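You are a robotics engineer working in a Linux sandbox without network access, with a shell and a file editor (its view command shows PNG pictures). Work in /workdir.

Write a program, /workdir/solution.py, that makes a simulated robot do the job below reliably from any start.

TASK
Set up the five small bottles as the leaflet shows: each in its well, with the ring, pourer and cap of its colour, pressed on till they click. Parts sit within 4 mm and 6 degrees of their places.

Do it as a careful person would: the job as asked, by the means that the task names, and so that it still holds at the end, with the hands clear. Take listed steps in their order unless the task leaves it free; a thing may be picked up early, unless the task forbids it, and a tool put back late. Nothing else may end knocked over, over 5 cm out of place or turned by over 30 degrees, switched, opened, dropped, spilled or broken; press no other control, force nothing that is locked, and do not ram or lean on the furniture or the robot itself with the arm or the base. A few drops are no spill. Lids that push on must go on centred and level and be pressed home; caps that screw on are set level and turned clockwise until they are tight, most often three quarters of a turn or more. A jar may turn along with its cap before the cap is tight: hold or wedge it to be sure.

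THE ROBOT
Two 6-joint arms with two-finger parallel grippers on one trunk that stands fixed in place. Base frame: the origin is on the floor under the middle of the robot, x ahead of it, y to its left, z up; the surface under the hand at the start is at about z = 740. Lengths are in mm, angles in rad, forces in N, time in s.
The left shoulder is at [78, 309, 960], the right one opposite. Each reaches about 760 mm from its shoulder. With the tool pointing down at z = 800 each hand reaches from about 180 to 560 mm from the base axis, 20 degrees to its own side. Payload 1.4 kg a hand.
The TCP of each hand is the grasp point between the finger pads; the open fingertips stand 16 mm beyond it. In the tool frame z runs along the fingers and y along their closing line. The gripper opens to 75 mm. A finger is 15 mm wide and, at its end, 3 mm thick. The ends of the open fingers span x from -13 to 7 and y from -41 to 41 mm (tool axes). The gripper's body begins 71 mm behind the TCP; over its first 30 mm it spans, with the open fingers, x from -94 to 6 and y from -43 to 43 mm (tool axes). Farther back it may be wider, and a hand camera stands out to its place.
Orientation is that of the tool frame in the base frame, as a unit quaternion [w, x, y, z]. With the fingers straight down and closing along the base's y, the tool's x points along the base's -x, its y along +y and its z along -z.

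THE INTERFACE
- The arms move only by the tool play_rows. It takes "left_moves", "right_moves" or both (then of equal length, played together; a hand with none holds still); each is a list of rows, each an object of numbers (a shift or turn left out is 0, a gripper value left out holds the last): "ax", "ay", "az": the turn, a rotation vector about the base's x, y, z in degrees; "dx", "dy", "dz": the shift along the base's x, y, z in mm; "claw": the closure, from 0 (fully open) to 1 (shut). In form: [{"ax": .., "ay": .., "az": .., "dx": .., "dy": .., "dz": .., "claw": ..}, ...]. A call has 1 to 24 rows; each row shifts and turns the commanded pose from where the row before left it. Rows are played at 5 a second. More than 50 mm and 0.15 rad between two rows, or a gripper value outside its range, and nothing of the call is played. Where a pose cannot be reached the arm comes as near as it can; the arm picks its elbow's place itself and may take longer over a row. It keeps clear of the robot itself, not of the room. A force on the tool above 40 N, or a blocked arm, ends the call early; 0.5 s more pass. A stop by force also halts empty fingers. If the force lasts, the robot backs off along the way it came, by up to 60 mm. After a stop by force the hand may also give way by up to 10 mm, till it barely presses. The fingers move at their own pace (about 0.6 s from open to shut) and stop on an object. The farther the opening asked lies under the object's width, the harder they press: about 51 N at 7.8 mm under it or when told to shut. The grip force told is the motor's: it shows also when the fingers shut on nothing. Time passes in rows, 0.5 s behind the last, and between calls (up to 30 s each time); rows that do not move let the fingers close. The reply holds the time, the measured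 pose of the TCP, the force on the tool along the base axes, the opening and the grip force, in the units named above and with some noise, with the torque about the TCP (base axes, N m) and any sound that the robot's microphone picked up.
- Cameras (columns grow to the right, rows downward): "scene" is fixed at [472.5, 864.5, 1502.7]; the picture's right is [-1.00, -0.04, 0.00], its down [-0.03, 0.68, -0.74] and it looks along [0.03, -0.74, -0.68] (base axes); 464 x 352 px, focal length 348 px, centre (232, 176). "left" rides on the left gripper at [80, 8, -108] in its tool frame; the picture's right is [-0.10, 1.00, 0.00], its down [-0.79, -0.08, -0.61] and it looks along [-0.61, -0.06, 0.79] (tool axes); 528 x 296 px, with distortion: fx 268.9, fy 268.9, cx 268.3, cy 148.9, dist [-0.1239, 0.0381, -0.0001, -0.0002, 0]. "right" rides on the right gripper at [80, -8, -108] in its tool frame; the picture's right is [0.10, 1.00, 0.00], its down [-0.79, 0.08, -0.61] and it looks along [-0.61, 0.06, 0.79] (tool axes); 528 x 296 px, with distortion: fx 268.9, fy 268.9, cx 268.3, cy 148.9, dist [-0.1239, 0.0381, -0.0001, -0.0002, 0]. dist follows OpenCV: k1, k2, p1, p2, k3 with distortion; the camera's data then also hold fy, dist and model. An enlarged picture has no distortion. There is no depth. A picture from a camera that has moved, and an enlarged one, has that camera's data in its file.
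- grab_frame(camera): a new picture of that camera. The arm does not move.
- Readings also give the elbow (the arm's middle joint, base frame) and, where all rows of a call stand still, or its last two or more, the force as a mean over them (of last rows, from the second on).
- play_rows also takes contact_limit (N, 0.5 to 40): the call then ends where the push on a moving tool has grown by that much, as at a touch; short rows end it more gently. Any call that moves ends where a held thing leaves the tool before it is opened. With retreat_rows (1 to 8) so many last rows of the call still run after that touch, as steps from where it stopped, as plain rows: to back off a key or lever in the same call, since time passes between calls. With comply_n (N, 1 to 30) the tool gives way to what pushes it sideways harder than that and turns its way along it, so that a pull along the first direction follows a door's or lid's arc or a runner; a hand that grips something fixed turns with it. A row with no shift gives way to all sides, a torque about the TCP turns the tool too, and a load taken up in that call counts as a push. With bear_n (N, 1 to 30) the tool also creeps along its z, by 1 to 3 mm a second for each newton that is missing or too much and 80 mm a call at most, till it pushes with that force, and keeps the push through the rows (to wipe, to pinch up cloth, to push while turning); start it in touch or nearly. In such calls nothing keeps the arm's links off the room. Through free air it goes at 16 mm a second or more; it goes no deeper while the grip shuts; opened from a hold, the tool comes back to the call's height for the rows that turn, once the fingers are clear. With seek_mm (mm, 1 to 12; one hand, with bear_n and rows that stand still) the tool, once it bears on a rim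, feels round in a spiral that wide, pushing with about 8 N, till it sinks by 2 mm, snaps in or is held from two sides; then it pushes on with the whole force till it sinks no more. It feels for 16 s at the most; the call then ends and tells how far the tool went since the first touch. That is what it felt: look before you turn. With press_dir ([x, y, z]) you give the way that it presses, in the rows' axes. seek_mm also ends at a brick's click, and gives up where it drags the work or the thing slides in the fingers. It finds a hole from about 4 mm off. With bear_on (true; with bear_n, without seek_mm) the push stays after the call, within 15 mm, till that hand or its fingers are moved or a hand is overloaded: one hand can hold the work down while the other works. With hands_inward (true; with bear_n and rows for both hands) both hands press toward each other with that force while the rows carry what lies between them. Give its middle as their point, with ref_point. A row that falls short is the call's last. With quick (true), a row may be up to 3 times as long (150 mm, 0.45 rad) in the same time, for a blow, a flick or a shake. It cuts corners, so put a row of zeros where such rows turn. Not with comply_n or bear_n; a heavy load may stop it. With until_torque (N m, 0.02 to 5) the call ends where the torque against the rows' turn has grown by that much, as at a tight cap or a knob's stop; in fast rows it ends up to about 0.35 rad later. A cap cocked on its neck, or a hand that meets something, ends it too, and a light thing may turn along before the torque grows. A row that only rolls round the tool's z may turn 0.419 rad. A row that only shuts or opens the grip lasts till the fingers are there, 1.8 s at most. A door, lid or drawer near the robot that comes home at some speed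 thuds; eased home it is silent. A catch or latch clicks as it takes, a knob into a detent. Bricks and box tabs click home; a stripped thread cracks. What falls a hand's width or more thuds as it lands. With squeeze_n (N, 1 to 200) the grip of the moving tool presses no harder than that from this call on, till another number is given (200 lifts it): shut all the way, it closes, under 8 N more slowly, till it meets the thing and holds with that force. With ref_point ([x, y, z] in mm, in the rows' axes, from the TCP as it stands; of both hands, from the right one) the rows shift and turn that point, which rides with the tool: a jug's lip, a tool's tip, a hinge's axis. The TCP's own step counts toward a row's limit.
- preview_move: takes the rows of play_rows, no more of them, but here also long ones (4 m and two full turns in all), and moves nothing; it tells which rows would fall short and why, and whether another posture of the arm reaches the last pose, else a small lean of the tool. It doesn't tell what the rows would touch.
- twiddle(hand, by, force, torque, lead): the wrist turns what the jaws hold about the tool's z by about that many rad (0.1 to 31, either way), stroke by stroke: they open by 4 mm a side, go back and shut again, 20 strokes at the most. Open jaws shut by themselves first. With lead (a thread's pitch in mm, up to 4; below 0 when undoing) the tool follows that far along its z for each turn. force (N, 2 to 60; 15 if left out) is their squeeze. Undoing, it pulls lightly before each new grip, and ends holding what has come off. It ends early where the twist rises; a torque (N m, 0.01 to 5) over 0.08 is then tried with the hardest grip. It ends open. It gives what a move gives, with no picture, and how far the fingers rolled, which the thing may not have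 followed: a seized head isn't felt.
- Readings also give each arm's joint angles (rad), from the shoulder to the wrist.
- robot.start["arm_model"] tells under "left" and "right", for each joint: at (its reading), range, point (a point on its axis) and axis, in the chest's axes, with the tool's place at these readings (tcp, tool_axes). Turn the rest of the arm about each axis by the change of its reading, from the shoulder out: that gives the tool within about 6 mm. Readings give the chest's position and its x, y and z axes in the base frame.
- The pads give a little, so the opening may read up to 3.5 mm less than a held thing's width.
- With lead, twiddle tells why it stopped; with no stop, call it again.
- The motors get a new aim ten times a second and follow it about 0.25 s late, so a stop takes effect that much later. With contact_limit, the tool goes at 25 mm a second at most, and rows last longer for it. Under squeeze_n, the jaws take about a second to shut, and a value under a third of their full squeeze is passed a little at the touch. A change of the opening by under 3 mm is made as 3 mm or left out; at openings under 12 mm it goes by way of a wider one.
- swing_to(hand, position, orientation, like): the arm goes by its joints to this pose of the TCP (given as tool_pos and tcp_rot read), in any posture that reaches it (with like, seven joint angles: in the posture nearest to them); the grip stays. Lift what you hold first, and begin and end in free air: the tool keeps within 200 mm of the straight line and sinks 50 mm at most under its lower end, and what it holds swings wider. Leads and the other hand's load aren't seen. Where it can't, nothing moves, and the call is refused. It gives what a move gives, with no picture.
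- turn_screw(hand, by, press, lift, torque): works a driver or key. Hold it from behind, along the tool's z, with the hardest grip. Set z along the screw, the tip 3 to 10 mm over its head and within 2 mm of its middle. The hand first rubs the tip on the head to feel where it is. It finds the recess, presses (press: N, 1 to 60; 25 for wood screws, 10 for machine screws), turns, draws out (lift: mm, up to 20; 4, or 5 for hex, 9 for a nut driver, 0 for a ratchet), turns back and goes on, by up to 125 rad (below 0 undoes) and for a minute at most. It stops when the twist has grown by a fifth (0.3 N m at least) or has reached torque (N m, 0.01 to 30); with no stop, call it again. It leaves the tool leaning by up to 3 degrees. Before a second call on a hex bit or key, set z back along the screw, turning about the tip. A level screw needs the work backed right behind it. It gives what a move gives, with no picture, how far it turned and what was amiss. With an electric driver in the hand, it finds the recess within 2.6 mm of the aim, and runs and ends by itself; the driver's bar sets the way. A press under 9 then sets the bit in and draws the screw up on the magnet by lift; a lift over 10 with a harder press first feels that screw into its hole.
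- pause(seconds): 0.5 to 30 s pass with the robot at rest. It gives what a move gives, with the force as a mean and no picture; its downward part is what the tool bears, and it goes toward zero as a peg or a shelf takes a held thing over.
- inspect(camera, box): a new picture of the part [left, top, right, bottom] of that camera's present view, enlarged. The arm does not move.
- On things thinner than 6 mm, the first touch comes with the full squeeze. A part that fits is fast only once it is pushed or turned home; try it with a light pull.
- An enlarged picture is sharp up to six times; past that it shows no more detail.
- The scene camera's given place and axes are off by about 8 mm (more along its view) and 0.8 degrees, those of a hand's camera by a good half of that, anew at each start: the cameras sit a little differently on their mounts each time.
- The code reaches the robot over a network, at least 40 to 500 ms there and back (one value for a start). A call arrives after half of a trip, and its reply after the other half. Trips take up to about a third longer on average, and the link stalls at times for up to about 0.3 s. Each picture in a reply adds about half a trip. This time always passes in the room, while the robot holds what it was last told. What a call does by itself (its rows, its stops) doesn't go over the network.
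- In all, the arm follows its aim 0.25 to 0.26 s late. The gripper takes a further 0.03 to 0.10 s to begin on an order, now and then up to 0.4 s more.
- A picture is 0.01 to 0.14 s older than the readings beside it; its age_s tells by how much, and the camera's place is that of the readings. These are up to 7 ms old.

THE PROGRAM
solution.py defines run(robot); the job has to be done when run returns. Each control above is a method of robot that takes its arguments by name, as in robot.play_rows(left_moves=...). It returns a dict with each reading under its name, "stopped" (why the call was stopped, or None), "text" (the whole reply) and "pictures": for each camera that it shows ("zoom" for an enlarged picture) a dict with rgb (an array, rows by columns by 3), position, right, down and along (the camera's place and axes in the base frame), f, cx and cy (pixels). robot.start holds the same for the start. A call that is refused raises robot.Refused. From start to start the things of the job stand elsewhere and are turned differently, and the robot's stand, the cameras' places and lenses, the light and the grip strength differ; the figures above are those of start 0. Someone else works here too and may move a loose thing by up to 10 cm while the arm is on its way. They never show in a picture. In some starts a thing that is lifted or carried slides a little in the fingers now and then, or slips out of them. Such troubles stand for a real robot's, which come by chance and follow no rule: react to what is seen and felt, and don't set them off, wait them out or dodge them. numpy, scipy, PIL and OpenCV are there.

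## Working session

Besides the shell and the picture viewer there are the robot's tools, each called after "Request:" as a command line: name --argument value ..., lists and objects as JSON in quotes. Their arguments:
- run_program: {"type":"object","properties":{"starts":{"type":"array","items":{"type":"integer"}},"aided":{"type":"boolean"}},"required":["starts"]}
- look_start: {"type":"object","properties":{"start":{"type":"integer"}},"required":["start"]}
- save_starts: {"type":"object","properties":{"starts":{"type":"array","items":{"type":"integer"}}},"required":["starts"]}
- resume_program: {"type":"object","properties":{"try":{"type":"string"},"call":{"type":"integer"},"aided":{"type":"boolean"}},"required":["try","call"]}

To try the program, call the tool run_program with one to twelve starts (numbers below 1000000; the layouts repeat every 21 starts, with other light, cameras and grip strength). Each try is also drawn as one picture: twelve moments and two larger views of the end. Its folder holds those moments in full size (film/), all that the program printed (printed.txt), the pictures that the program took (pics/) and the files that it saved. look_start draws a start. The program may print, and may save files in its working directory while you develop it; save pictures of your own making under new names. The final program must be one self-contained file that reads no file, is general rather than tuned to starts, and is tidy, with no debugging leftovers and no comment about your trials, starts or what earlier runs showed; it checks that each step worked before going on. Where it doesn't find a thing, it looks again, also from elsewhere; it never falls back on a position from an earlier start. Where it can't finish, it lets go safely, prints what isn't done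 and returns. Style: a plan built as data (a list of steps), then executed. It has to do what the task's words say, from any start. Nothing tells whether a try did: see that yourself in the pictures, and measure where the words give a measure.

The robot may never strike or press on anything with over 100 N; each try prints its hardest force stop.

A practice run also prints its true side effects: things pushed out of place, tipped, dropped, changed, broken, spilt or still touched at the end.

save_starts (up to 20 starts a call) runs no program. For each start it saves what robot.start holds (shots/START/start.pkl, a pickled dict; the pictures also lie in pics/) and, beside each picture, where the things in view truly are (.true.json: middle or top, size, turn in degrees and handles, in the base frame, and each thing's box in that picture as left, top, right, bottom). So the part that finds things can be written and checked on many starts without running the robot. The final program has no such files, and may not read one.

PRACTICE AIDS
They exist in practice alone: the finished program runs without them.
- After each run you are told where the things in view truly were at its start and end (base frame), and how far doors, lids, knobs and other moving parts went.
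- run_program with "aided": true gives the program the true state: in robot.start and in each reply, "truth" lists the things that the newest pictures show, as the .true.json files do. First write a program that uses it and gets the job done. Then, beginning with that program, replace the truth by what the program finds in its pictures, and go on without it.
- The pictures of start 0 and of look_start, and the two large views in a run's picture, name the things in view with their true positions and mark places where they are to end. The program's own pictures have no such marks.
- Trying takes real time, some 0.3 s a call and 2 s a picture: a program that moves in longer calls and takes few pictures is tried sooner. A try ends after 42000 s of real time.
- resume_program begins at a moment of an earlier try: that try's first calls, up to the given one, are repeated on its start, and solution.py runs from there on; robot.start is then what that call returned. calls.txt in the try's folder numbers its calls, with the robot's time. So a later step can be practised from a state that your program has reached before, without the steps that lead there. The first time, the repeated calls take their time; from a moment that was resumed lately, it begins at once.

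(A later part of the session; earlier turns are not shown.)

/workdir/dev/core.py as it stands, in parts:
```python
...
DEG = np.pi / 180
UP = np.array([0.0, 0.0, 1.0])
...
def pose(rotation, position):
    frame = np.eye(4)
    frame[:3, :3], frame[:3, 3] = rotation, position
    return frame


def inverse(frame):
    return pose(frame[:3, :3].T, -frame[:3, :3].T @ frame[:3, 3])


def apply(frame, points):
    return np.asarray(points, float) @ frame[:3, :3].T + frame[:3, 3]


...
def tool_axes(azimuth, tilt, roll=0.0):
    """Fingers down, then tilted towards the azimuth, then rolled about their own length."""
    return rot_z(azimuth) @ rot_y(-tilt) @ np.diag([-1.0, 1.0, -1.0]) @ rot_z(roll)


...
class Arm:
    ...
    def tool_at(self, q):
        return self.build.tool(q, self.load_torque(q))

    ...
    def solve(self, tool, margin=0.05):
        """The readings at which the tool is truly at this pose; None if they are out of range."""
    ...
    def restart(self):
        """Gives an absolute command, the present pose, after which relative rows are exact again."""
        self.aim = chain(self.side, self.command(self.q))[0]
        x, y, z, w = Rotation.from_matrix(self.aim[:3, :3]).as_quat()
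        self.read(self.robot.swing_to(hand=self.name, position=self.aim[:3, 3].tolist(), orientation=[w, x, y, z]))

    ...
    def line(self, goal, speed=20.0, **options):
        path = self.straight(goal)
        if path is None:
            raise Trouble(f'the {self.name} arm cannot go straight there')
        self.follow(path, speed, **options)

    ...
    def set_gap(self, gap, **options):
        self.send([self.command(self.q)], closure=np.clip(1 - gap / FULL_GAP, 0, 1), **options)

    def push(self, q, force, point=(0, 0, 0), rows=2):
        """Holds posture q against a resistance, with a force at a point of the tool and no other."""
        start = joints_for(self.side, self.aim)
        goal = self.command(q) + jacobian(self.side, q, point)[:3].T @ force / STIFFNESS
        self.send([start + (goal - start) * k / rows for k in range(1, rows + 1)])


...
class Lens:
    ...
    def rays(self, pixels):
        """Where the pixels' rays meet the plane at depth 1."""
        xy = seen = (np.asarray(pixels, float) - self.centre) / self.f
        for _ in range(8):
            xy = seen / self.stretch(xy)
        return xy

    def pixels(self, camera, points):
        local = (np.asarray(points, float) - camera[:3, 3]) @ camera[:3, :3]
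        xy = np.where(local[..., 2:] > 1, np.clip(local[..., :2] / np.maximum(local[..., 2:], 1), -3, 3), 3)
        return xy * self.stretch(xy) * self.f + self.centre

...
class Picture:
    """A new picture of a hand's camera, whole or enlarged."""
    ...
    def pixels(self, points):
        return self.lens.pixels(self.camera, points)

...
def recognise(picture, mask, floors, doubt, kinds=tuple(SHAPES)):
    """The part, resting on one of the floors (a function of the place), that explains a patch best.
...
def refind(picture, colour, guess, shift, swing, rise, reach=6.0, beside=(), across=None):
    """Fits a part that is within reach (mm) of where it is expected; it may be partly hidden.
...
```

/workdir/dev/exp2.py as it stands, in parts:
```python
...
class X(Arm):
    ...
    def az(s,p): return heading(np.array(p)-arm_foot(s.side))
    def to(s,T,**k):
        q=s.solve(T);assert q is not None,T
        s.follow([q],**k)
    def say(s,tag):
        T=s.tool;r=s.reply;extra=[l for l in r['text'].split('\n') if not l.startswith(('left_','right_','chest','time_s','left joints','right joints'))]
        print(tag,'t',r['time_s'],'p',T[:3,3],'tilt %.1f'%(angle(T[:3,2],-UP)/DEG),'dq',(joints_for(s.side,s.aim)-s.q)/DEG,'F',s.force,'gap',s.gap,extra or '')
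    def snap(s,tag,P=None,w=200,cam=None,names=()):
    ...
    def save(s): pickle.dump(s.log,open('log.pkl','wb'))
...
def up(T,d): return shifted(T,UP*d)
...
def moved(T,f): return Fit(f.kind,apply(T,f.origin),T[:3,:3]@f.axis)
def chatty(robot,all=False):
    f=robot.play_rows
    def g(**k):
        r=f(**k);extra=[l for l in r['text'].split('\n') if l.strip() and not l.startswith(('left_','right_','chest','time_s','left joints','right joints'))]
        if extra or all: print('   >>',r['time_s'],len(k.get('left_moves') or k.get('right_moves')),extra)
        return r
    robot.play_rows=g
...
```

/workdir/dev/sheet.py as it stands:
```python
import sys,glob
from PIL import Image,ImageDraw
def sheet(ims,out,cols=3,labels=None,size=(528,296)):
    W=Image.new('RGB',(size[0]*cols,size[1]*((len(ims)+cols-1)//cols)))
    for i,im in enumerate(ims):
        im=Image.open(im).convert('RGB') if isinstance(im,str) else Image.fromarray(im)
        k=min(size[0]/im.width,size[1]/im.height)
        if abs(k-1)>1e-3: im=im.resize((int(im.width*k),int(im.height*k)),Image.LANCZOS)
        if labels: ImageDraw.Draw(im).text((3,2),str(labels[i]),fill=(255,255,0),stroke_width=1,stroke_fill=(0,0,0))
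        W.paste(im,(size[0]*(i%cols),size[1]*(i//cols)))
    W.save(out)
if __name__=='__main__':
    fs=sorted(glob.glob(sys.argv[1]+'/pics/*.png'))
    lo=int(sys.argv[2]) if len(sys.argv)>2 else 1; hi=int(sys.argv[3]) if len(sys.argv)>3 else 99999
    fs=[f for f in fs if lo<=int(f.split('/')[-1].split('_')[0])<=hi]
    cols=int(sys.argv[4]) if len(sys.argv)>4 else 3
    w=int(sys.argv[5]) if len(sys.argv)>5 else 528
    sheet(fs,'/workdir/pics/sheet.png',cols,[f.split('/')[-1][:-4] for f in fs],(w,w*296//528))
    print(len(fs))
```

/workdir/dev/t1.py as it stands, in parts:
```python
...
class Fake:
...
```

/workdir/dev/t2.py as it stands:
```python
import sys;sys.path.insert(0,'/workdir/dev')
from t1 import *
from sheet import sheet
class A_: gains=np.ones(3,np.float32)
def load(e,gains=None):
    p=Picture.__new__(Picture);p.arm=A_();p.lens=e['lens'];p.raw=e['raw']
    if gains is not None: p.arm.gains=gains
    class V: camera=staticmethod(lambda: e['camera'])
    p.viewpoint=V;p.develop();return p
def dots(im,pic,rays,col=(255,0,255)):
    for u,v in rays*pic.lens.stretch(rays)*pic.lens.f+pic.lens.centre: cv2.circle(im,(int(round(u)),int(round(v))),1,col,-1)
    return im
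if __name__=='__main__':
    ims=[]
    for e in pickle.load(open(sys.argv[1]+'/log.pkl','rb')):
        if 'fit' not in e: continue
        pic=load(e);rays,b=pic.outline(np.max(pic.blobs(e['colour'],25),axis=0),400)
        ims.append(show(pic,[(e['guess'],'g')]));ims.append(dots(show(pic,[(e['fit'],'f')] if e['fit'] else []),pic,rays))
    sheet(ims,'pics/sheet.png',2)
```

Request:
resume_program --try "runs/025_start0" --call 98 --aided true

```text
start 0: the program ran to its end; ended at 163 s after 38 calls; force stops 0; side effects: none; picture: runs/026_start0/film.png
truly, at the start (base frame, mm): small vodka bottle middle [493.0, -267.0, 817.0], turned 54.0 degrees; orange neck ring middle [729.0, 266.0, 748.0], turned 53.0 degrees; small schnapps bottle middle [478.0, 210.0, 817.0], turned 88.0 degrees; red neck ring middle [790.0, 394.0, 748.0], turned -34.0 degrees; small puree bottle middle [563.0, -225.0, 817.0], turned 180.0 degrees; purple neck ring middle [382.0, 52.0, 748.0], turned -104.0 degrees; small cordial bottle middle [584.0, 357.0, 817.0], turned 92.0 degrees; green neck ring middle [443.0, 374.0, 748.0], turned -179.0 degrees; small syrup bottle middle [551.0, 459.0, 817.0], turned -14.0 degrees; blue neck ring middle [436.0, 114.0, 748.0], turned -150.0 degrees; orange pourer middle [269.0, -133.0, 752.0], turned 102.0 degrees; orange dust cap middle [728.0, 338.0, 749.0], turned 66.0 degrees; red pourer middle [337.0, -302.0, 753.0], turned 111.0 degrees; red dust cap middle [490.0, 65.0, 749.0], turned 176.0 degrees; purple pourer middle [499.0, -152.0, 753.0], turned -172.0 degrees; purple dust cap middle [452.0, 491.0, 749.0], turned 74.0 degrees
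truly, at the end (base frame, mm): small vodka bottle middle [493.0, -267.0, 817.0], turned 54.0 degrees; orange neck ring middle [729.0, 266.0, 748.0], turned 53.0 degrees; small schnapps bottle middle [478.0, 210.0, 817.0], turned 88.0 degrees; red neck ring middle [790.0, 394.0, 748.0], turned -34.0 degrees; small puree bottle middle [563.0, -225.0, 817.0], turned 180.0 degrees; purple neck ring middle [382.0, 52.0, 748.0], turned -104.0 degrees; small cordial bottle middle [562.0, 13.0, 823.0], turned 56.0 degrees; green neck ring middle [563.0, 12.0, 880.0], turned 141.0 degrees; small syrup bottle middle [571.0, 452.0, 817.0], turned -6.0 degrees; blue neck ring middle [436.0, 114.0, 748.0], turned -150.0 degrees; orange pourer middle [269.0, -133.0, 752.0], turned 102.0 degrees; orange dust cap middle [728.0, 338.0, 749.0], turned 66.0 degrees; purple dust cap middle [452.0, 491.0, 749.0], turned 74.0 degrees; green pourer middle [562.0, 13.0, 912.0], turned 72.0 degrees; green dust cap middle [337.0, 86.0, 749.0], turned 32.0 degrees; blue dust cap middle [322.0, -4.0, 749.0], turned 82.0 degrees
rer [559.0, 15.0, 930.0] tilt 1 [900.0, 961.0]
drop t 147.9 p [554.48  16.14 933.2 ] tilt 79.5 dq [-0.13  1.08 -0.04  0.31 -0.09 -0.05] F [-1.8  0.8  2.8] gap 20.6 
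   truth k small cordial bottle [562.0, 13.0, 823.0] tilt 0 [746.0, 900.0]
   truth k green neck ring [562.0, 13.0, 880.0] tilt 0 [872.0, 888.0]
   truth k green pourer [559.0, 15.0, 930.0] tilt 0 [900.0, 961.0]
drop t 149.6 p [555.16  15.69 931.5 ] tilt 79.7 dq [-0.03  0.85 -0.01  0.49 -0.04 -0.02] F [-1.3  0.2  1.1] gap 20.6 
   truth k small cordial bottle [561.0, 13.0, 823.0] tilt 0 [746.0, 900.0]
   truth k green neck ring [562.0, 13.0, 880.0] tilt 0 [872.0, 888.0]
   truth k green pourer [560.0, 14.0, 929.0] tilt 0 [898.0, 959.0]
drop t 151.2 p [555.7   15.21 929.74] tilt 79.8 dq [-0.02  0.87 -0.01  0.45  0.02  0.  ] F [-0.3  0.3  1.2] gap 20.6 
   truth k small cordial bottle [561.0, 13.0, 823.0] tilt 0 [746.0, 900.0]
   truth k green neck ring [562.0, 13.0, 880.0] tilt 0 [872.0, 888.0]
   truth k green pourer [560.0, 14.0, 927.0] tilt 0 [896.0, 957.0]
down t 153.1 p [556.29  14.6  915.95] tilt 80.1 dq [-0.04  0.69  0.65 -0.26 -0.02 -0.02] F [ 1.6 -0.8  0.3] gap 20.6 
   truth k small cordial bottle [561.0, 13.0, 823.0] tilt 0 [746.0, 900.0]
   truth k green neck ring [563.0, 12.0, 880.0] tilt 0 [872.0, 888.0]
   truth k green pourer [561.0, 13.0, 913.0] tilt 0 [883.0, 944.0]
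push2 t 154.2 p [556.07  14.81 914.85] tilt 79.8 dq [-0.01  0.75  0.6   2.18  0.    0.11] F [-0.4 -0.1  0.3] gap 20.6 
push4 t 155.2 p [556.24  15.94 913.62] tilt 79.6 dq [0.11 1.51 1.09 5.06 0.05 0.03] F [ 1.2 -0.4  3.7] gap 20.6 
push6 t 156.3 p [555.45  15.05 912.72] tilt 79.4 dq [-0.13  2.32  1.69  7.74  0.02  0.03] F [ 2.  -0.7  6.4] gap 20.6 
push8 t 157.3 p [555.66  16.36 912.12] tilt 79.3 dq [ 0.13  3.19  2.22 10.36  0.11  0.12] F [ 2.4 -1.1  7.9] gap 20.6 
push10 t 158.2 p [554.58  15.77 910.1 ] tilt 78.8 dq [-0.18  3.93  2.89 12.64 -0.13  0.16] F [ 1.2 -0.8  9.1] gap 20.6 
   truth k small cordial bottle [561.0, 13.0, 823.0] tilt 0 [746.0, 900.0]
   truth k green neck ring [562.0, 13.0, 880.0] tilt 0 [872.0, 888.0]
   truth k green pourer [561.0, 13.0, 912.0] tilt 0 [881.0, 942.0]
relax t 159.7 p [556.32  14.69 915.64] tilt 80.0 dq [-0.02  0.05  0.07  0.84 -0.03 -0.11] F [ 1.2 -0.6 -0.9] gap 20.6 
   truth m small cordial bottle [562.0, 13.0, 823.0] tilt 0 [746.0, 900.0]
   truth m green neck ring [563.0, 12.0, 880.0] tilt 0 [872.0, 888.0]
   truth m green pourer [562.0, 13.0, 912.0] tilt 0 [881.0, 942.0]
```

```bash
cd /workdir && head -50 runs/026_start0/printed.txt | cut -c1-200; python3 dev/sheet.py runs/026_start0 140 199 3; tail -22 runs/026_start0/calls.txt | tr '\n' ';'
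```

```text
tilt 80.84568120196496
above t 142.4 p [555.8   15.44 937.28] tilt 80.5 dq [-0.1  -1.16 -0.05 -0.1  -0.14  0.04] F [ 0.5  0.5 -0.3] gap 20.6 
   fit z ring [561.09  15.24 871.24] axis [-0.01  0.01  1.  ] mis 0.20 cov 81 sd [0.27 0.17 0.13]
   held [-0.08  0.12 -0.76] 0.14073845414314648
   e [-0.56  2.18  1.67]
   truth s small cordial bottle [562.0, 13.0, 823.0] tilt 0 [746.0, 900.0]
   truth s green neck ring [562.0, 13.0, 880.0] tilt 0 [872.0, 888.0]
   truth s green pourer [560.0, 13.0, 934.0] tilt 1 [903.0, 964.0]
   fit z ring [560.38  15.78 870.53] axis [ 0.02 -0.    1.  ] mis 0.19 cov 80 sd [0.28 0.18 0.07]
   held [ 0.02  0.59 -0.87] 0.12670742490567005
   e [-0.36  0.87  1.45]
   truth s small cordial bottle [562.0, 13.0, 823.0] tilt 0 [746.0, 900.0]
   truth s green neck ring [562.0, 13.0, 880.0] tilt 0 [872.0, 888.0]
   truth s green pourer [559.0, 15.0, 933.0] tilt 0 [902.0, 963.0]
   fit z ring [560.33  15.   871.08] axis [ 0.01 -0.01  1.  ] mis 0.16 cov 79 sd [0.28 0.18 0.07]
   held [ 0.07  0.08 -0.86] 0.1509338919568444
   e [ 0.4  -0.11  2.36]
   truth s small cordial bottle [562.0, 13.0, 823.0] tilt 0 [746.0, 900.0]
   truth s green neck ring [562.0, 13.0, 880.0] tilt 0 [872.0, 888.0]
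   truth s green pourer [559.0, 15.0, 932.0] tilt 0 [902.0, 963.0]
drop t 146.3 p [554.5   17.25 933.61] tilt 79.3 dq [ 0.02  0.97 -0.02 -0.1   0.08  0.01] F [-0.9  1.   0.6] gap 20.6 
   truth k small cordial bottle [562.0, 13.0, 823.0] tilt 0 [746.0, 900.0]
   truth k green neck ring [562.0, 13.0, 880.0] tilt 0 [872.0, 888.0]
   truth k green pourer [559.0, 15.0, 930.0] tilt 1 [900.0, 961.0]
drop t 147.9 p [554.48  16.14 933.2 ] tilt 79.5 dq [-0.13  1.08 -0.04  0.31 -0.09 -0.05] F [-1.8  0.8  2.8] gap 20.6 
   truth k small cordial bottle [562.0, 13.0, 823.0] tilt 0 [746.0, 900.0]
   truth k green neck ring [562.0, 13.0, 880.0] tilt 0 [872.0, 888.0]
   truth k green pourer [559.0, 15.0, 930.0] tilt 0 [900.0, 961.0]
drop t 149.6 p [555.16  15.69 931.5 ] tilt 79.7 dq [-0.03  0.85 -0.01  0.49 -0.04 -0.02] F [-1.3  0.2  1.1] gap 20.6 
   truth k small cordial bottle [561.0, 13.0, 823.0] tilt 0 [746.0, 900.0]
   truth k green neck ring [562.0, 13.0, 880.0] tilt 0 [872.0, 888.0]
   truth k green pourer [560.0, 14.0, 929.0] tilt 0 [898.0, 959.0]
drop t 151.2 p [555.7   15.21 929.74] tilt 79.8 dq [-0.02  0.87 -0.01  0.45  0.02  0.  ] F [-0.3  0.3  1.2] gap 20.6 
   truth k small cordial bottle [561.0, 13.0, 823.0] tilt 0 [746.0, 900.0]
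   truth k green neck ring [562.0, 13.0, 880.0] tilt 0 [872.0, 888.0]
   truth k green pourer [560.0, 14.0, 927.0] tilt 0 [896.0, 957.0]
down t 153.1 p [556.29  14.6  915.95] tilt 80.1 dq [-0.04  0.69  0.65 -0.26 -0.02 -0.02] F [ 1.6 -0.8  0.3] gap 20.6 
   truth k small cordial bottle [561.0, 13.0, 823.0] tilt 0 [746.0, 900.0]
   truth k green neck ring [563.0, 12.0, 880.0] tilt 0 [872.0, 888.0]
   truth k green pourer [561.0, 13.0, 913.0] tilt 0 [883.0, 944.0]
push2 t 154.2 p [556.07  14.81 914.85] tilt 79.8 dq [-0.01  0.75  0.6   2.18  0.    0.11] F [-0.4 -0.1  0.3] gap 20.6 
push4 t 155.2 p [556.24  15.94 913.62] tilt 79.6 dq [0.11 1.51 1.09 5.06 0.05 0.03] F [ 1.2 -0.4  3.7] gap 20.6 
push6 t 156.3 p [555.45  15.05 912.72] tilt 79.4 dq [-0.13  2.32  1.69  7.74  0.02  0.03] F [ 2.  -0.7  6.4] gap 20.6 
push8 t 157.3 p [555.66  16.36 912.12] tilt 79.3 dq [ 0.13  3.19  2.22 10.36  0.11  0.12] F [ 2.4 -1.1  7.9] gap 20.6 
push10 t 158.2 p [554.58  15.77 910.1 ] tilt 78.8 dq [-0.18  3.93  2.89 12.64 -0.13  0.16] F [ 1.2 -0.8  9.1] gap 20.6 
   truth k small cordial bottle [561.0, 13.0, 823.0] tilt 0 [746.0, 900.0]
   truth k green neck ring [562.0, 13.0, 880.0] tilt 0 [872.0, 888.0]
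   truth k green pourer [561.0, 13.0, 912.0] tilt 0 [881.0, 942.0]
relax t 159.7 p [556.32  14.69 915.64] tilt 80.0 dq [-0.02  0.05  0.07  0.84 -0.03 -0.11] F [ 1.2 -0.6 -0.9] gap 20.6 
   truth m small cordial bottle [562.0, 13.0, 823.0] tilt 0 [746.0, 900.0]
10
115 144.7 s inspect;116 146.3 s play_rows;117 146.3 s inspect;118 147.9 s play_rows;119 148.0 s inspect;120 149.6 s play_rows;121 149.7 s inspect;122 151.2 s play_rows;123 151.3 s inspect;124 153.1 s play_rows;125 153.2 s inspect;126 154.2 s play_rows;127 155.2 s play_rows;128 156.3 s play_rows;129 157.3 s play_rows;130 158.2 s play_rows;131 158.3 s inspect;132 159.7 s play_rows;133 161.0 s play_rows;134 162.7 s play_rows;135 162.7 s inspect;136 162.8 s inspect;
```

View /workdir/pics/sheet.png

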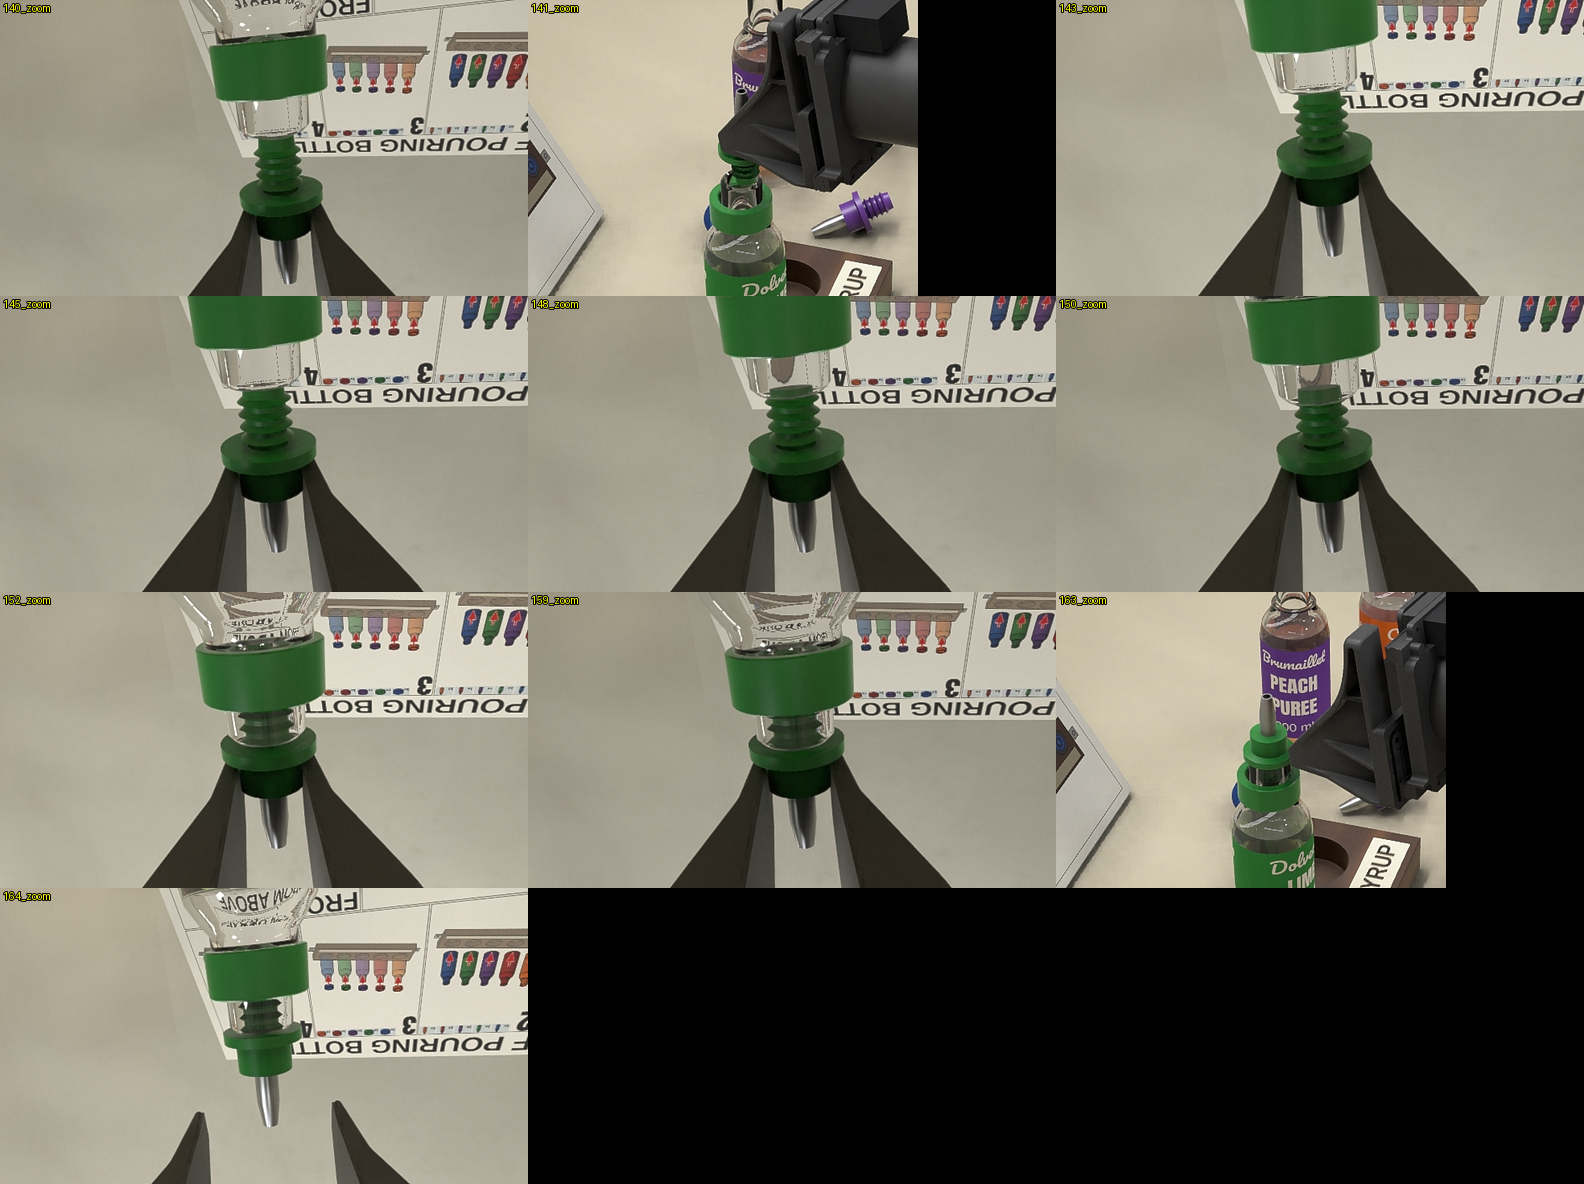

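```bash
cd /workdir
cat > solution.py <<'EOF'
import sys;sys.path.insert(0,'/workdir/dev')
from exp2 import *
def run(robot):
    chatty(robot)
    L=X(robot,'left') if 'left_tool_pos' in robot.start else None
    try: L.restart();go(L)
    finally: L.save()
def go(L):
    W=np.array([562,13,745.5]);a=L.az(W);N=['cordial','green neck','green pourer']
    for tilt in range(20,50):
        Rm=tool_axes(a,tilt*DEG);G=pose(Rm,np.r_[W[:2],901+4+3]-Rm@[2,0,16])
        if L.solve(up(G,45)) is not None: break
    print('tilt',tilt)
    L.line(up(L.tool,50));L.to(up(G,45));L.set_gap(36);L.line(up(G,15));L.line(G,speed=5);L.say('at');L.snap('k',W+[0,0,160],200)
    L.set_gap(0);L.say('closed');L.snap('k',W+[0,0,160],200)
    for F in range(6,38,2):
        L.push(L.q,-F*UP,(2,0,12));L.say('push%d'%F)
        if 'click' in L.reply['text']: break
    L.snap('k',W+[0,0,160],200,names=N)
    L.push(L.q,0*UP);L.say('relax');L.set_gap(45);L.line(up(L.tool,45));L.snap('m',W+[0,0,150],78,cam='scene',names=N);L.snap('k',W+[0,0,160],200)
EOF
```

```text
(no output)
```

Request:
resume_program --try "runs/026_start0" --call 134 --aided true

```text
start 0: the program ran to its end; ended at 196 s after 31 calls; force stops 0; side effects: none; picture: runs/027_start0/film.png
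truly, at the start (base frame, mm): small vodka bottle middle [493.0, -267.0, 817.0], turned 54.0 degrees; orange neck ring middle [729.0, 266.0, 748.0], turned 53.0 degrees; small schnapps bottle middle [478.0, 210.0, 817.0], turned 88.0 degrees; red neck ring middle [790.0, 394.0, 748.0], turned -34.0 degrees; small puree bottle middle [563.0, -225.0, 817.0], turned 180.0 degrees; purple neck ring middle [382.0, 52.0, 748.0], turned -104.0 degrees; small cordial bottle middle [584.0, 357.0, 817.0], turned 92.0 degrees; green neck ring middle [443.0, 374.0, 748.0], turned -179.0 degrees; small syrup bottle middle [551.0, 459.0, 817.0], turned -14.0 degrees; blue neck ring middle [436.0, 114.0, 748.0], turned -150.0 degrees; orange pourer middle [269.0, -133.0, 752.0], turned 102.0 degrees; orange dust cap middle [728.0, 338.0, 749.0], turned 66.0 degrees; red pourer middle [337.0, -302.0, 753.0], turned 111.0 degrees; red dust cap middle [490.0, 65.0, 749.0], turned 176.0 degrees; purple pourer middle [499.0, -152.0, 753.0], turned -172.0 degrees; purple dust cap middle [452.0, 491.0, 749.0], turned 74.0 degrees
truly, at the end (base frame, mm): small vodka bottle middle [493.0, -267.0, 817.0], turned 54.0 degrees; orange neck ring middle [729.0, 266.0, 748.0], turned 53.0 degrees; small schnapps bottle middle [478.0, 210.0, 817.0], turned 88.0 degrees; red neck ring middle [790.0, 394.0, 748.0], turned -34.0 degrees; small puree bottle middle [563.0, -225.0, 817.0], turned 180.0 degrees; purple neck ring middle [382.0, 52.0, 748.0], turned -104.0 degrees; small cordial bottle middle [562.0, 13.0, 823.0], turned 55.0 degrees; green neck ring middle [561.0, 13.0, 880.0], turned 137.0 degrees; small syrup bottle middle [571.0, 452.0, 817.0], turned -6.0 degrees; blue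 neck ring middle [436.0, 114.0, 748.0], turned -150.0 degrees; orange pourer middle [269.0, -133.0, 752.0], turned 102.0 degrees; orange dust cap middle [728.0, 338.0, 749.0], turned 66.0 degrees; red pourer middle [337.0, -302.0, 753.0], turned 111.0 degrees; purple pourer middle [499.0, -152.0, 753.0], turned -172.0 degrees; purple dust cap middle [452.0, 491.0, 749.0], turned 74.0 degrees; green pourer middle [562.0, 13.0, 911.0], turned 48.0 degrees
.6  1.1 -0.6] gap 0.0 
push6 t 176.9 p [549.72  21.91 919.06] tilt 32.0 dq [0.14 2.38 1.03 1.81 0.23 0.03] F [-4.4  2.4  5.4] gap 0.0 
push8 t 177.8 p [546.22  23.58 917.97] tilt 31.0 dq [-0.05  3.06  1.98  2.79  0.12 -0.03] F [ 0.4 -1.  10.5] gap 0.0 
push10 t 178.8 p [541.54  27.39 916.  ] tilt 29.7 dq [ 0.09  3.9   2.2   3.21  0.17 -0.06] F [-3.9  1.9 11. ] gap 0.0 
push12 t 179.8 p [539.14  27.94 914.7 ] tilt 29.0 dq [-0.06  4.31  3.11  4.25  0.32 -0.02] F [ 1.1  0.3 12.4] gap 0.0 
push14 t 180.7 p [538.    27.91 913.76] tilt 28.6 dq [-0.11  5.02  3.59  5.18  0.16 -0.09] F [-2.6  1.2 11.8] gap 0.0 
   >> 181.7 2 ['heard: snap']
push16 t 181.7 p [537.92  27.98 913.11] tilt 28.5 dq [ 0.    5.87  3.82  6.24  0.35 -0.04] F [ 0.2  0.8 16.4] gap 0.0 ['heard: snap']
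push18 t 182.7 p [536.94  27.55 912.5 ] tilt 28.5 dq [-0.11  6.87  3.84  7.22  0.3  -0.1 ] F [ 0.3  0.1 17.2] gap 0.0 
push20 t 183.7 p [536.17  28.1  911.16] tilt 28.3 dq [ 0.01  7.57  4.26  7.95  0.39 -0.07] F [-1.5  0.2 19.8] gap 0.0 
push22 t 184.6 p [535.72  28.29 910.32] tilt 28.1 dq [-0.    8.12  5.19  8.37  0.44 -0.09] F [-2.2  1.1 20.5] gap 0.0 
push24 t 185.6 p [535.16  29.27 909.11] tilt 27.9 dq [0.02 9.02 5.27 9.22 0.36 0.  ] F [-2.4  1.3 22.4] gap 0.0 
push26 t 186.6 p [534.82  29.7  905.96] tilt 27.6 dq [ 0.02  9.53  5.71 10.02  0.44 -0.08] F [-1.   1.1 24.3] gap 0.0 
push28 t 187.5 p [534.29  29.68 903.14] tilt 27.4 dq [-0.04 10.28  6.21 10.55  0.43 -0.18] F [-5.3  2.  24.6] gap 0.0 
push30 t 188.5 p [534.25  29.56 902.77] tilt 27.3 dq [-0.02 11.06  7.09 10.81  0.52  0.01] F [-2.7  1.8 28.7] gap 0.0 
push32 t 189.5 p [533.91  29.89 902.08] tilt 27.2 dq [-0.02 12.01  7.09 11.74  0.43 -0.1 ] F [-3.8  2.1 30.5] gap 0.0 
push34 t 190.5 p [533.34  29.47 901.4 ] tilt 27.2 dq [-0.03 12.74  7.55 12.44  0.61 -0.1 ] F [-7.5  3.7 32. ] gap 0.0 
push36 t 191.5 p [533.3   30.18 901.12] tilt 27.2 dq [ 0.   13.54  8.   13.11  0.4  -0.1 ] F [-7.1  3.  32.7] gap 0.0 
   truth k small cordial bottle [562.0, 13.0, 823.0] tilt 0 [746.0, 900.0]
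   truth k green neck ring [561.0, 13.0, 880.0] tilt 0 [872.0, 888.0]
   truth k green pourer [562.0, 13.0, 911.0] tilt 2 [880.0, 942.0]
relax t 193.3 p [539.22  25.78 916.6 ] tilt 30.2 dq [ 0.    1.45 -0.17  1.62  0.27 -0.2 ] F [ 4.8 -2.4  7.2] gap 0.0 
   truth m small cordial bottle [562.0, 13.0, 823.0] tilt 0 [746.0, 900.0]
   truth m green neck ring [561.0, 13.0, 880.0] tilt 0 [872.0, 888.0]
   truth m green pourer [562.0, 13.0, 911.0] tilt 0 [880.0, 941.0]
```

```bash
cd /workdir && head -6 runs/027_start0/printed.txt | cut -c1-200; python3 dev/sheet.py runs/027_start0 165 299 3; tail -32 runs/027_start0/calls.txt | tr '\n' ';'
```

```text
tilt 34
at t 174.7 p [555.03  16.79 925.31] tilt 33.8 dq [ 0.3  -1.59  2.09 -1.78  0.03  0.24] F [ 2.8 -1.3  1.4] gap 35.7 
closed t 175.7 p [554.86  17.73 922.97] tilt 33.6 dq [ 0.04 -0.12 -0.37  0.15 -0.08  0.09] F [-3.6  1.1 -0.6] gap 0.0 
push6 t 176.9 p [549.72  21.91 919.06] tilt 32.0 dq [0.14 2.38 1.03 1.81 0.23 0.03] F [-4.4  2.4  5.4] gap 0.0 
push8 t 177.8 p [546.22  23.58 917.97] tilt 31.0 dq [-0.05  3.06  1.98  2.79  0.12 -0.03] F [ 0.4 -1.  10.5] gap 0.0 
push10 t 178.8 p [541.54  27.39 916.  ] tilt 29.7 dq [ 0.09  3.9   2.2   3.21  0.17 -0.06] F [-3.9  1.9 11. ] gap 0.0 
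5
134 162.7 s play_rows;135 163.4 s swing_to;136 165.0 s play_rows;137 168.9 s play_rows;138 170.2 s play_rows;139 172.3 s play_rows;140 174.7 s play_rows;141 174.8 s inspect;142 175.7 s play_rows;143 175.8 s inspect;144 176.9 s play_rows;145 177.8 s play_rows;146 178.8 s play_rows;147 179.8 s play_rows;148 180.7 s play_rows;149 181.7 s play_rows;150 182.7 s play_rows;151 183.7 s play_rows;152 184.6 s play_rows;153 185.6 s play_rows;154 186.6 s play_rows;155 187.5 s play_rows;156 188.5 s play_rows;157 189.5 s play_rows;158 190.5 s play_rows;159 191.5 s play_rows;160 191.6 s inspect;161 193.3 s play_rows;162 194.1 s play_rows;163 196.1 s play_rows;164 196.2 s inspect;165 196.2 s inspect;
```

View /workdir/pics/sheet.png

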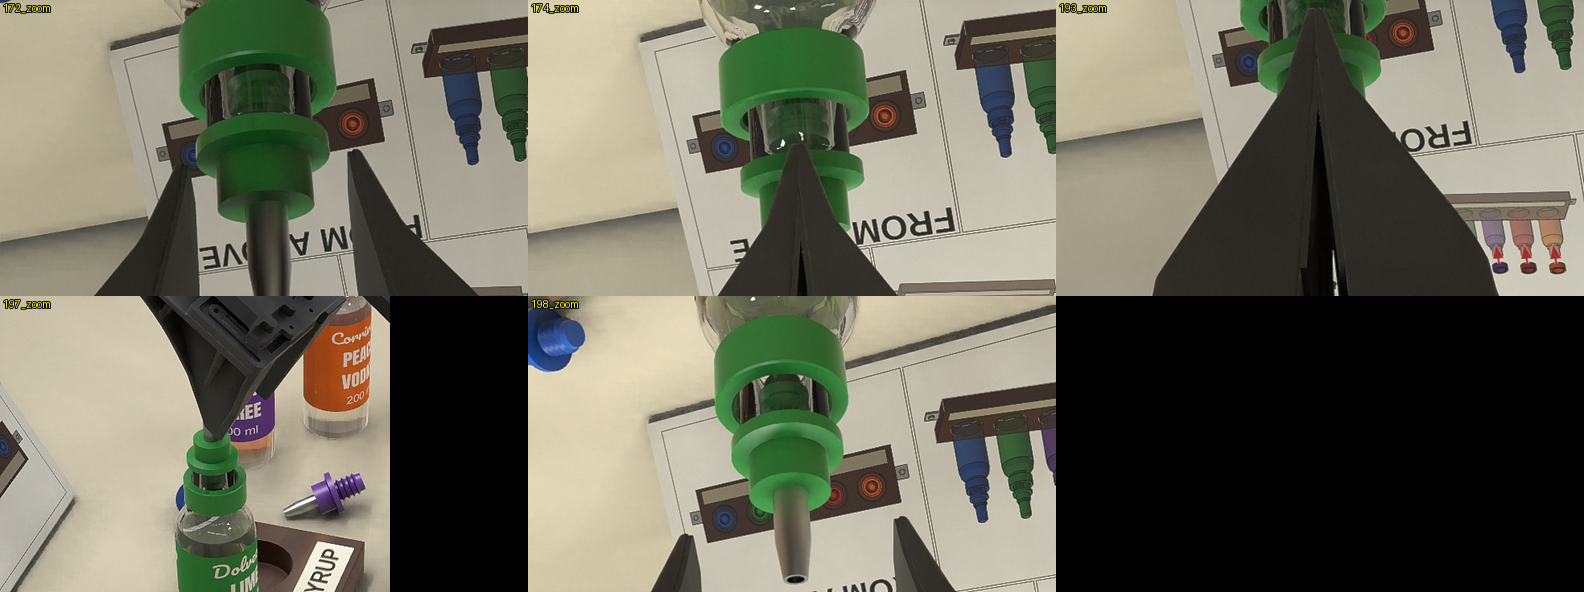

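```bash
cd /workdir; cat > /tmp/f.py <<'EOF'
import sys;sys.path.insert(0,'/workdir/dev')
from t1 import *
from sheet import sheet
ims=[]
for s in (0,1,2,3):
    st=pickle.load(open(f'shots/{s}/start.pkl','rb'))
    for h in SIDES:
        im=st['pictures'][h]['rgb'];ims.append(cv2.resize(im[90:190,150:390],None,fx=2.2,fy=2.2,interpolation=cv2.INTER_CUBIC))
sheet(ims,'pics/sheet.png',2,size=(528,220))
EOF
python3 /tmp/f.py
```

```text
(no output)
```

View /workdir/pics/sheet.png

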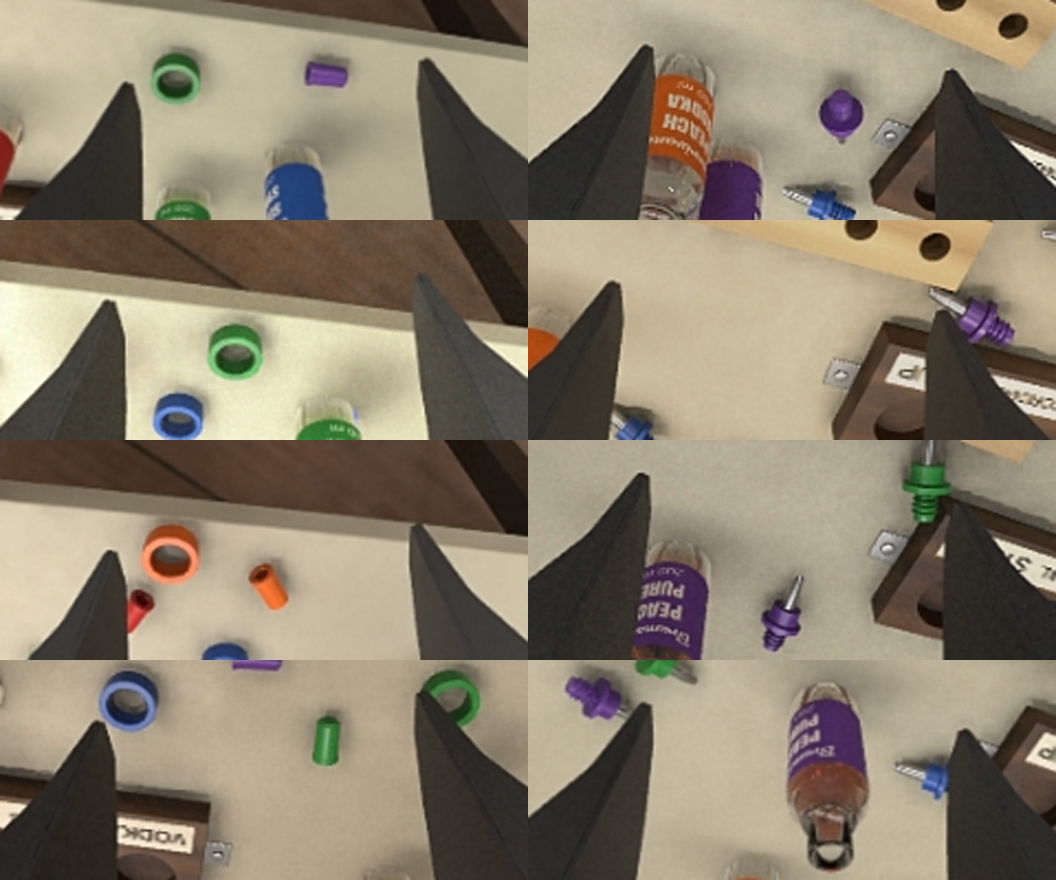

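```bash
cd /workdir && cat > dev/t3.py <<'EOF'
import sys;sys.path.insert(0,'/workdir/dev')
from t1 import *
def tip(im,guess,r=16):
    u,v=int(guess[0]),int(guess[1]);k=6
    c=cv2.resize(im[v-r:v+2*r,u-r:u+r].astype(np.float32),None,fx=k,fy=k,interpolation=cv2.INTER_CUBIC).max(2)
    bg=np.median(c[:r*k//2]);
    if bg<130 or c[:r*k//3].min()<110: return None
    lab,n=ndimage.label(c<(bg+55)/2);b=np.bincount(lab[-1]);b[0]=0;m=lab==b.argmax()
    top=np.flatnonzero(m.any(1))[0]
    if top<3: return None
    x=np.flatnonzero(m[top+k]).mean()
    return np.array([u-r+(x+.5)/k-.5,v-r+top/k-.5])
out={h:[] for h in SIDES}
for s in range(20):
    st=pickle.load(open(f'shots/{s}/start.pkl','rb'))
    for h in SIDES:
        a=Arm(Fake(st),h);im=st['pictures'][h]['rgb']
        g=a.lens.pixels(a.mount,[[6,-39,16],[6,39,16]]);t=[tip(im,x) for x in g]
        if t[0] is None or t[1] is None: continue
        r=np.c_[a.lens.rays(t),[1,1]]@a.mount[:3,:3].T
        # both at the same tool x,z, 2*38.5 apart
        d=r[1]/r[1,2]-r[0]/r[0,2];depth=(a.gap+2)/d[1];m=a.mount[:3,3]+depth*(r[0]/r[0,2]+r[1]/r[1,2])/2
        print(s,h,m,'skew %.2f'%(d[0]/d[1]/DEG),'f %.1f'%a.lens.f,a.mount[:3,3]);out[h].append(m)
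        if s==0:
            c=CAL[h];M=a.mount@pose(rot(np.radians(c['mr'])),c['mp']);print('   cal',apply(M@inverse(a.mount),m))
for h in SIDES: print(h,np.mean(out[h],0),np.std(out[h],0))
EOF
python3 dev/t3.py
```

```text
0 right [ 4.81  2.37 20.35] skew 0.31 f 268.9 [  80.02   -8.23 -107.24]
   cal [ 7.14 -1.8  14.55]
4 left [-5.21 -0.16 45.44] skew 0.97 f 268.9 [  79.7     7.65 -107.53]
5 left [11.69 -4.5   7.86] skew -1.61 f 268.9 [  79.97    7.75 -107.31]
8 left [ 6.77  6.64 14.79] skew 0.21 f 268.9 [  79.82    8.01 -107.82]
8 right [ 1.71  2.05 16.5 ] skew -0.18 f 268.9 [  79.62   -7.53 -107.36]
12 left [ 3.29 -2.39 15.91] skew 0.29 f 268.9 [  79.88    7.86 -107.51]
14 left [ 7.35  1.15 10.72] skew 0.42 f 268.9 [  79.91    7.56 -107.41]
15 left [ 5.75  6.62 10.78] skew -0.10 f 268.9 [  79.8     7.72 -107.37]
17 left [ 7.77  2.57 12.38] skew 0.12 f 268.9 [  80.22    7.67 -107.31]
18 left [ 7.25  1.59 15.38] skew -0.24 f 268.9 [  79.71    7.72 -107.71]
19 right [ 7.36  4.06 10.81] skew 0.34 f 268.9 [  79.67   -8.23 -107.12]
left [ 5.58  1.44 16.66] [ 4.62  3.67 11.18]
right [ 4.63  2.83 15.89] [2.31 0.88 3.92]
```

```bash
cd /workdir && cat > dev/t3.py <<'EOF'
import sys;sys.path.insert(0,'/workdir/dev')
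from t2 import *
def tips(raw,guess,r):
    v=cv2.GaussianBlur(raw.astype(np.float32),(0,0),.7);grey=(v.max(2)<95)&(v.max(2)-v.min(2)<22)
    lab,n=ndimage.label(cv2.morphologyEx(grey.astype(np.uint8),cv2.MORPH_OPEN,np.ones((3,3))));out=[]
    for g in guess:
        l=lab[int(min(g[1]+3*r,raw.shape[0]-1)),:];us=np.flatnonzero(l);l=l[us[np.abs(us-g[0]).argmin()]]
        m=(lab==l);m[:,:max(0,int(g[0]-2*r))]=0;m[:,int(g[0]+2*r):]=0
        top=np.flatnonzero(m.any(1))[0];out.append([np.flatnonzero(m[top+2]).mean(),top-.5])
    return np.array(out)
rb=Fake(pickle.load(open('shots/0/start.pkl','rb')));L=X(rb,'left')
for run in ('024','025','026','027'):
  for e in pickle.load(open(f'runs/{run}_start0/log.pkl','rb')):
    if e.get('cam','left')!='left' or e['h']!='left': continue
    if 'pic' in e:
        rb.p=e['pic'];L.q=e['q'];p=Picture(L,[0,0,1,1]);raw,lens,cam=p.raw,p.lens,p.camera
    else: raw,lens,cam=e['raw'],e['lens'],e['camera']
    M=inverse(L.tool_at(e['q']))@cam;w=e['gap']/2+1
    g=lens.pixels(M,[[6,-w,15],[6,w,15]])
    try: t=tips(raw,g,lens.f/150*3)
    except Exception as x: continue
    r=np.c_[lens.rays(t),[1,1]]@M[:3,:3].T;P=M[:3,3]+r/r[:,2:]*(15-M[2,3])
    print(run,e['tag'],e['gap'],P.round(2).tolist(),'width-gap %.2f'%(P[1,1]-P[0,1]-e['gap']))
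    if run=='027' and e['gap']!=0 or run=='027':
        f=Fit('pourer',np.array([562,13,901.]),UP);f=refind(p,'green',f,8,.05,.05,10,[Fit('ring',np.array([562,13,872.]),UP)])
        if f: print('    ',f.origin,f.axis,f.misfit,'tool',moved(inverse(L.tool),f).origin)
EOF
python3 dev/t3.py
```

```text
024 held 14.8 [[1.37, -9.43, 15.0], [0.49, 12.71, 15.0]] width-gap 7.34
024 z 41.8 [[6.77, -21.03, 15.0], [6.59, 23.91, 15.0]] width-gap 3.14
024 at 41.5 [[6.34, -20.58, 15.0], [8.67, 16.38, 15.0]] width-gap -4.54
024 closed 29.6 [[6.52, -14.95, 15.0], [6.67, 16.97, 15.0]] width-gap 2.32
025 at 41.5 [[5.97, -20.86, 15.0], [6.09, 22.6, 15.0]] width-gap 1.96
025 closed 20.6 [[-0.23, -14.72, 15.0], [1.49, 16.64, 15.0]] width-gap 10.76
025 held 20.6 [[0.7, -14.78, 15.0], [0.93, 15.95, 15.0]] width-gap 10.13
025 w 20.6 [[-1.17, -11.51, 15.0], [-0.16, 14.74, 15.0]] width-gap 5.65
025 z 20.6 [[-0.81, -13.71, 15.0], [-0.05, 13.87, 15.0]] width-gap 6.98
025 z 20.6 [[-0.28, -15.76, 15.0], [0.77, 14.94, 15.0]] width-gap 10.10
026 z 20.6 [[0.17, -13.95, 15.0], [0.79, 15.55, 15.0]] width-gap 8.90
026 z 20.6 [[0.42, -13.73, 15.0], [0.94, 15.84, 15.0]] width-gap 8.97
026 z 20.6 [[0.67, -14.11, 15.0], [1.17, 15.7, 15.0]] width-gap 9.21
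026 k 20.6 [[0.21, -14.32, 15.0], [0.71, 15.34, 15.0]] width-gap 9.06
026 k 20.6 [[0.71, -13.84, 15.0], [1.58, 15.94, 15.0]] width-gap 9.18
026 k 20.6 [[-0.13, -14.26, 15.0], [0.37, 15.41, 15.0]] width-gap 9.07
026 k 20.6 [[-0.05, -14.24, 15.0], [0.85, 15.63, 15.0]] width-gap 9.27
026 k 20.6 [[0.15, -14.36, 15.0], [0.62, 15.48, 15.0]] width-gap 9.24
026 k 20.6 [[-0.09, -14.39, 15.0], [0.82, 15.47, 15.0]] width-gap 9.26
026 k 44.7 [[7.32, -23.11, 15.0], [7.56, 24.79, 15.0]] width-gap 3.20
027 k 35.7 [[18.55, -15.36, 15.0], [7.21, 20.56, 15.0]] width-gap 0.22
     [560.95  13.03 903.28] [-0.  0.  1.] 0.2619734177650065 tool [ 6.42 -0.31 22.2 ]
027 k 0.0 [[9.51, 1.94, 15.0], [10.79, 6.88, 15.0]] width-gap 4.94
     [562.71  14.62 902.59] [-0.01 -0.01  1.  ] 0.8863506035723211 tool [ 4.29  1.17 21.6 ]
027 k 0.0 [[8.9, 4.63, 15.0], [8.8, 5.62, 15.0]] width-gap 0.98
027 k 45.2 [[7.47, -23.16, 15.0], [7.15, 24.81, 15.0]] width-gap 2.77
     [559.97  12.27 903.42] [0. 0. 1.] 0.37614037489404334 tool [ 5.96 -0.26 59.31]
```

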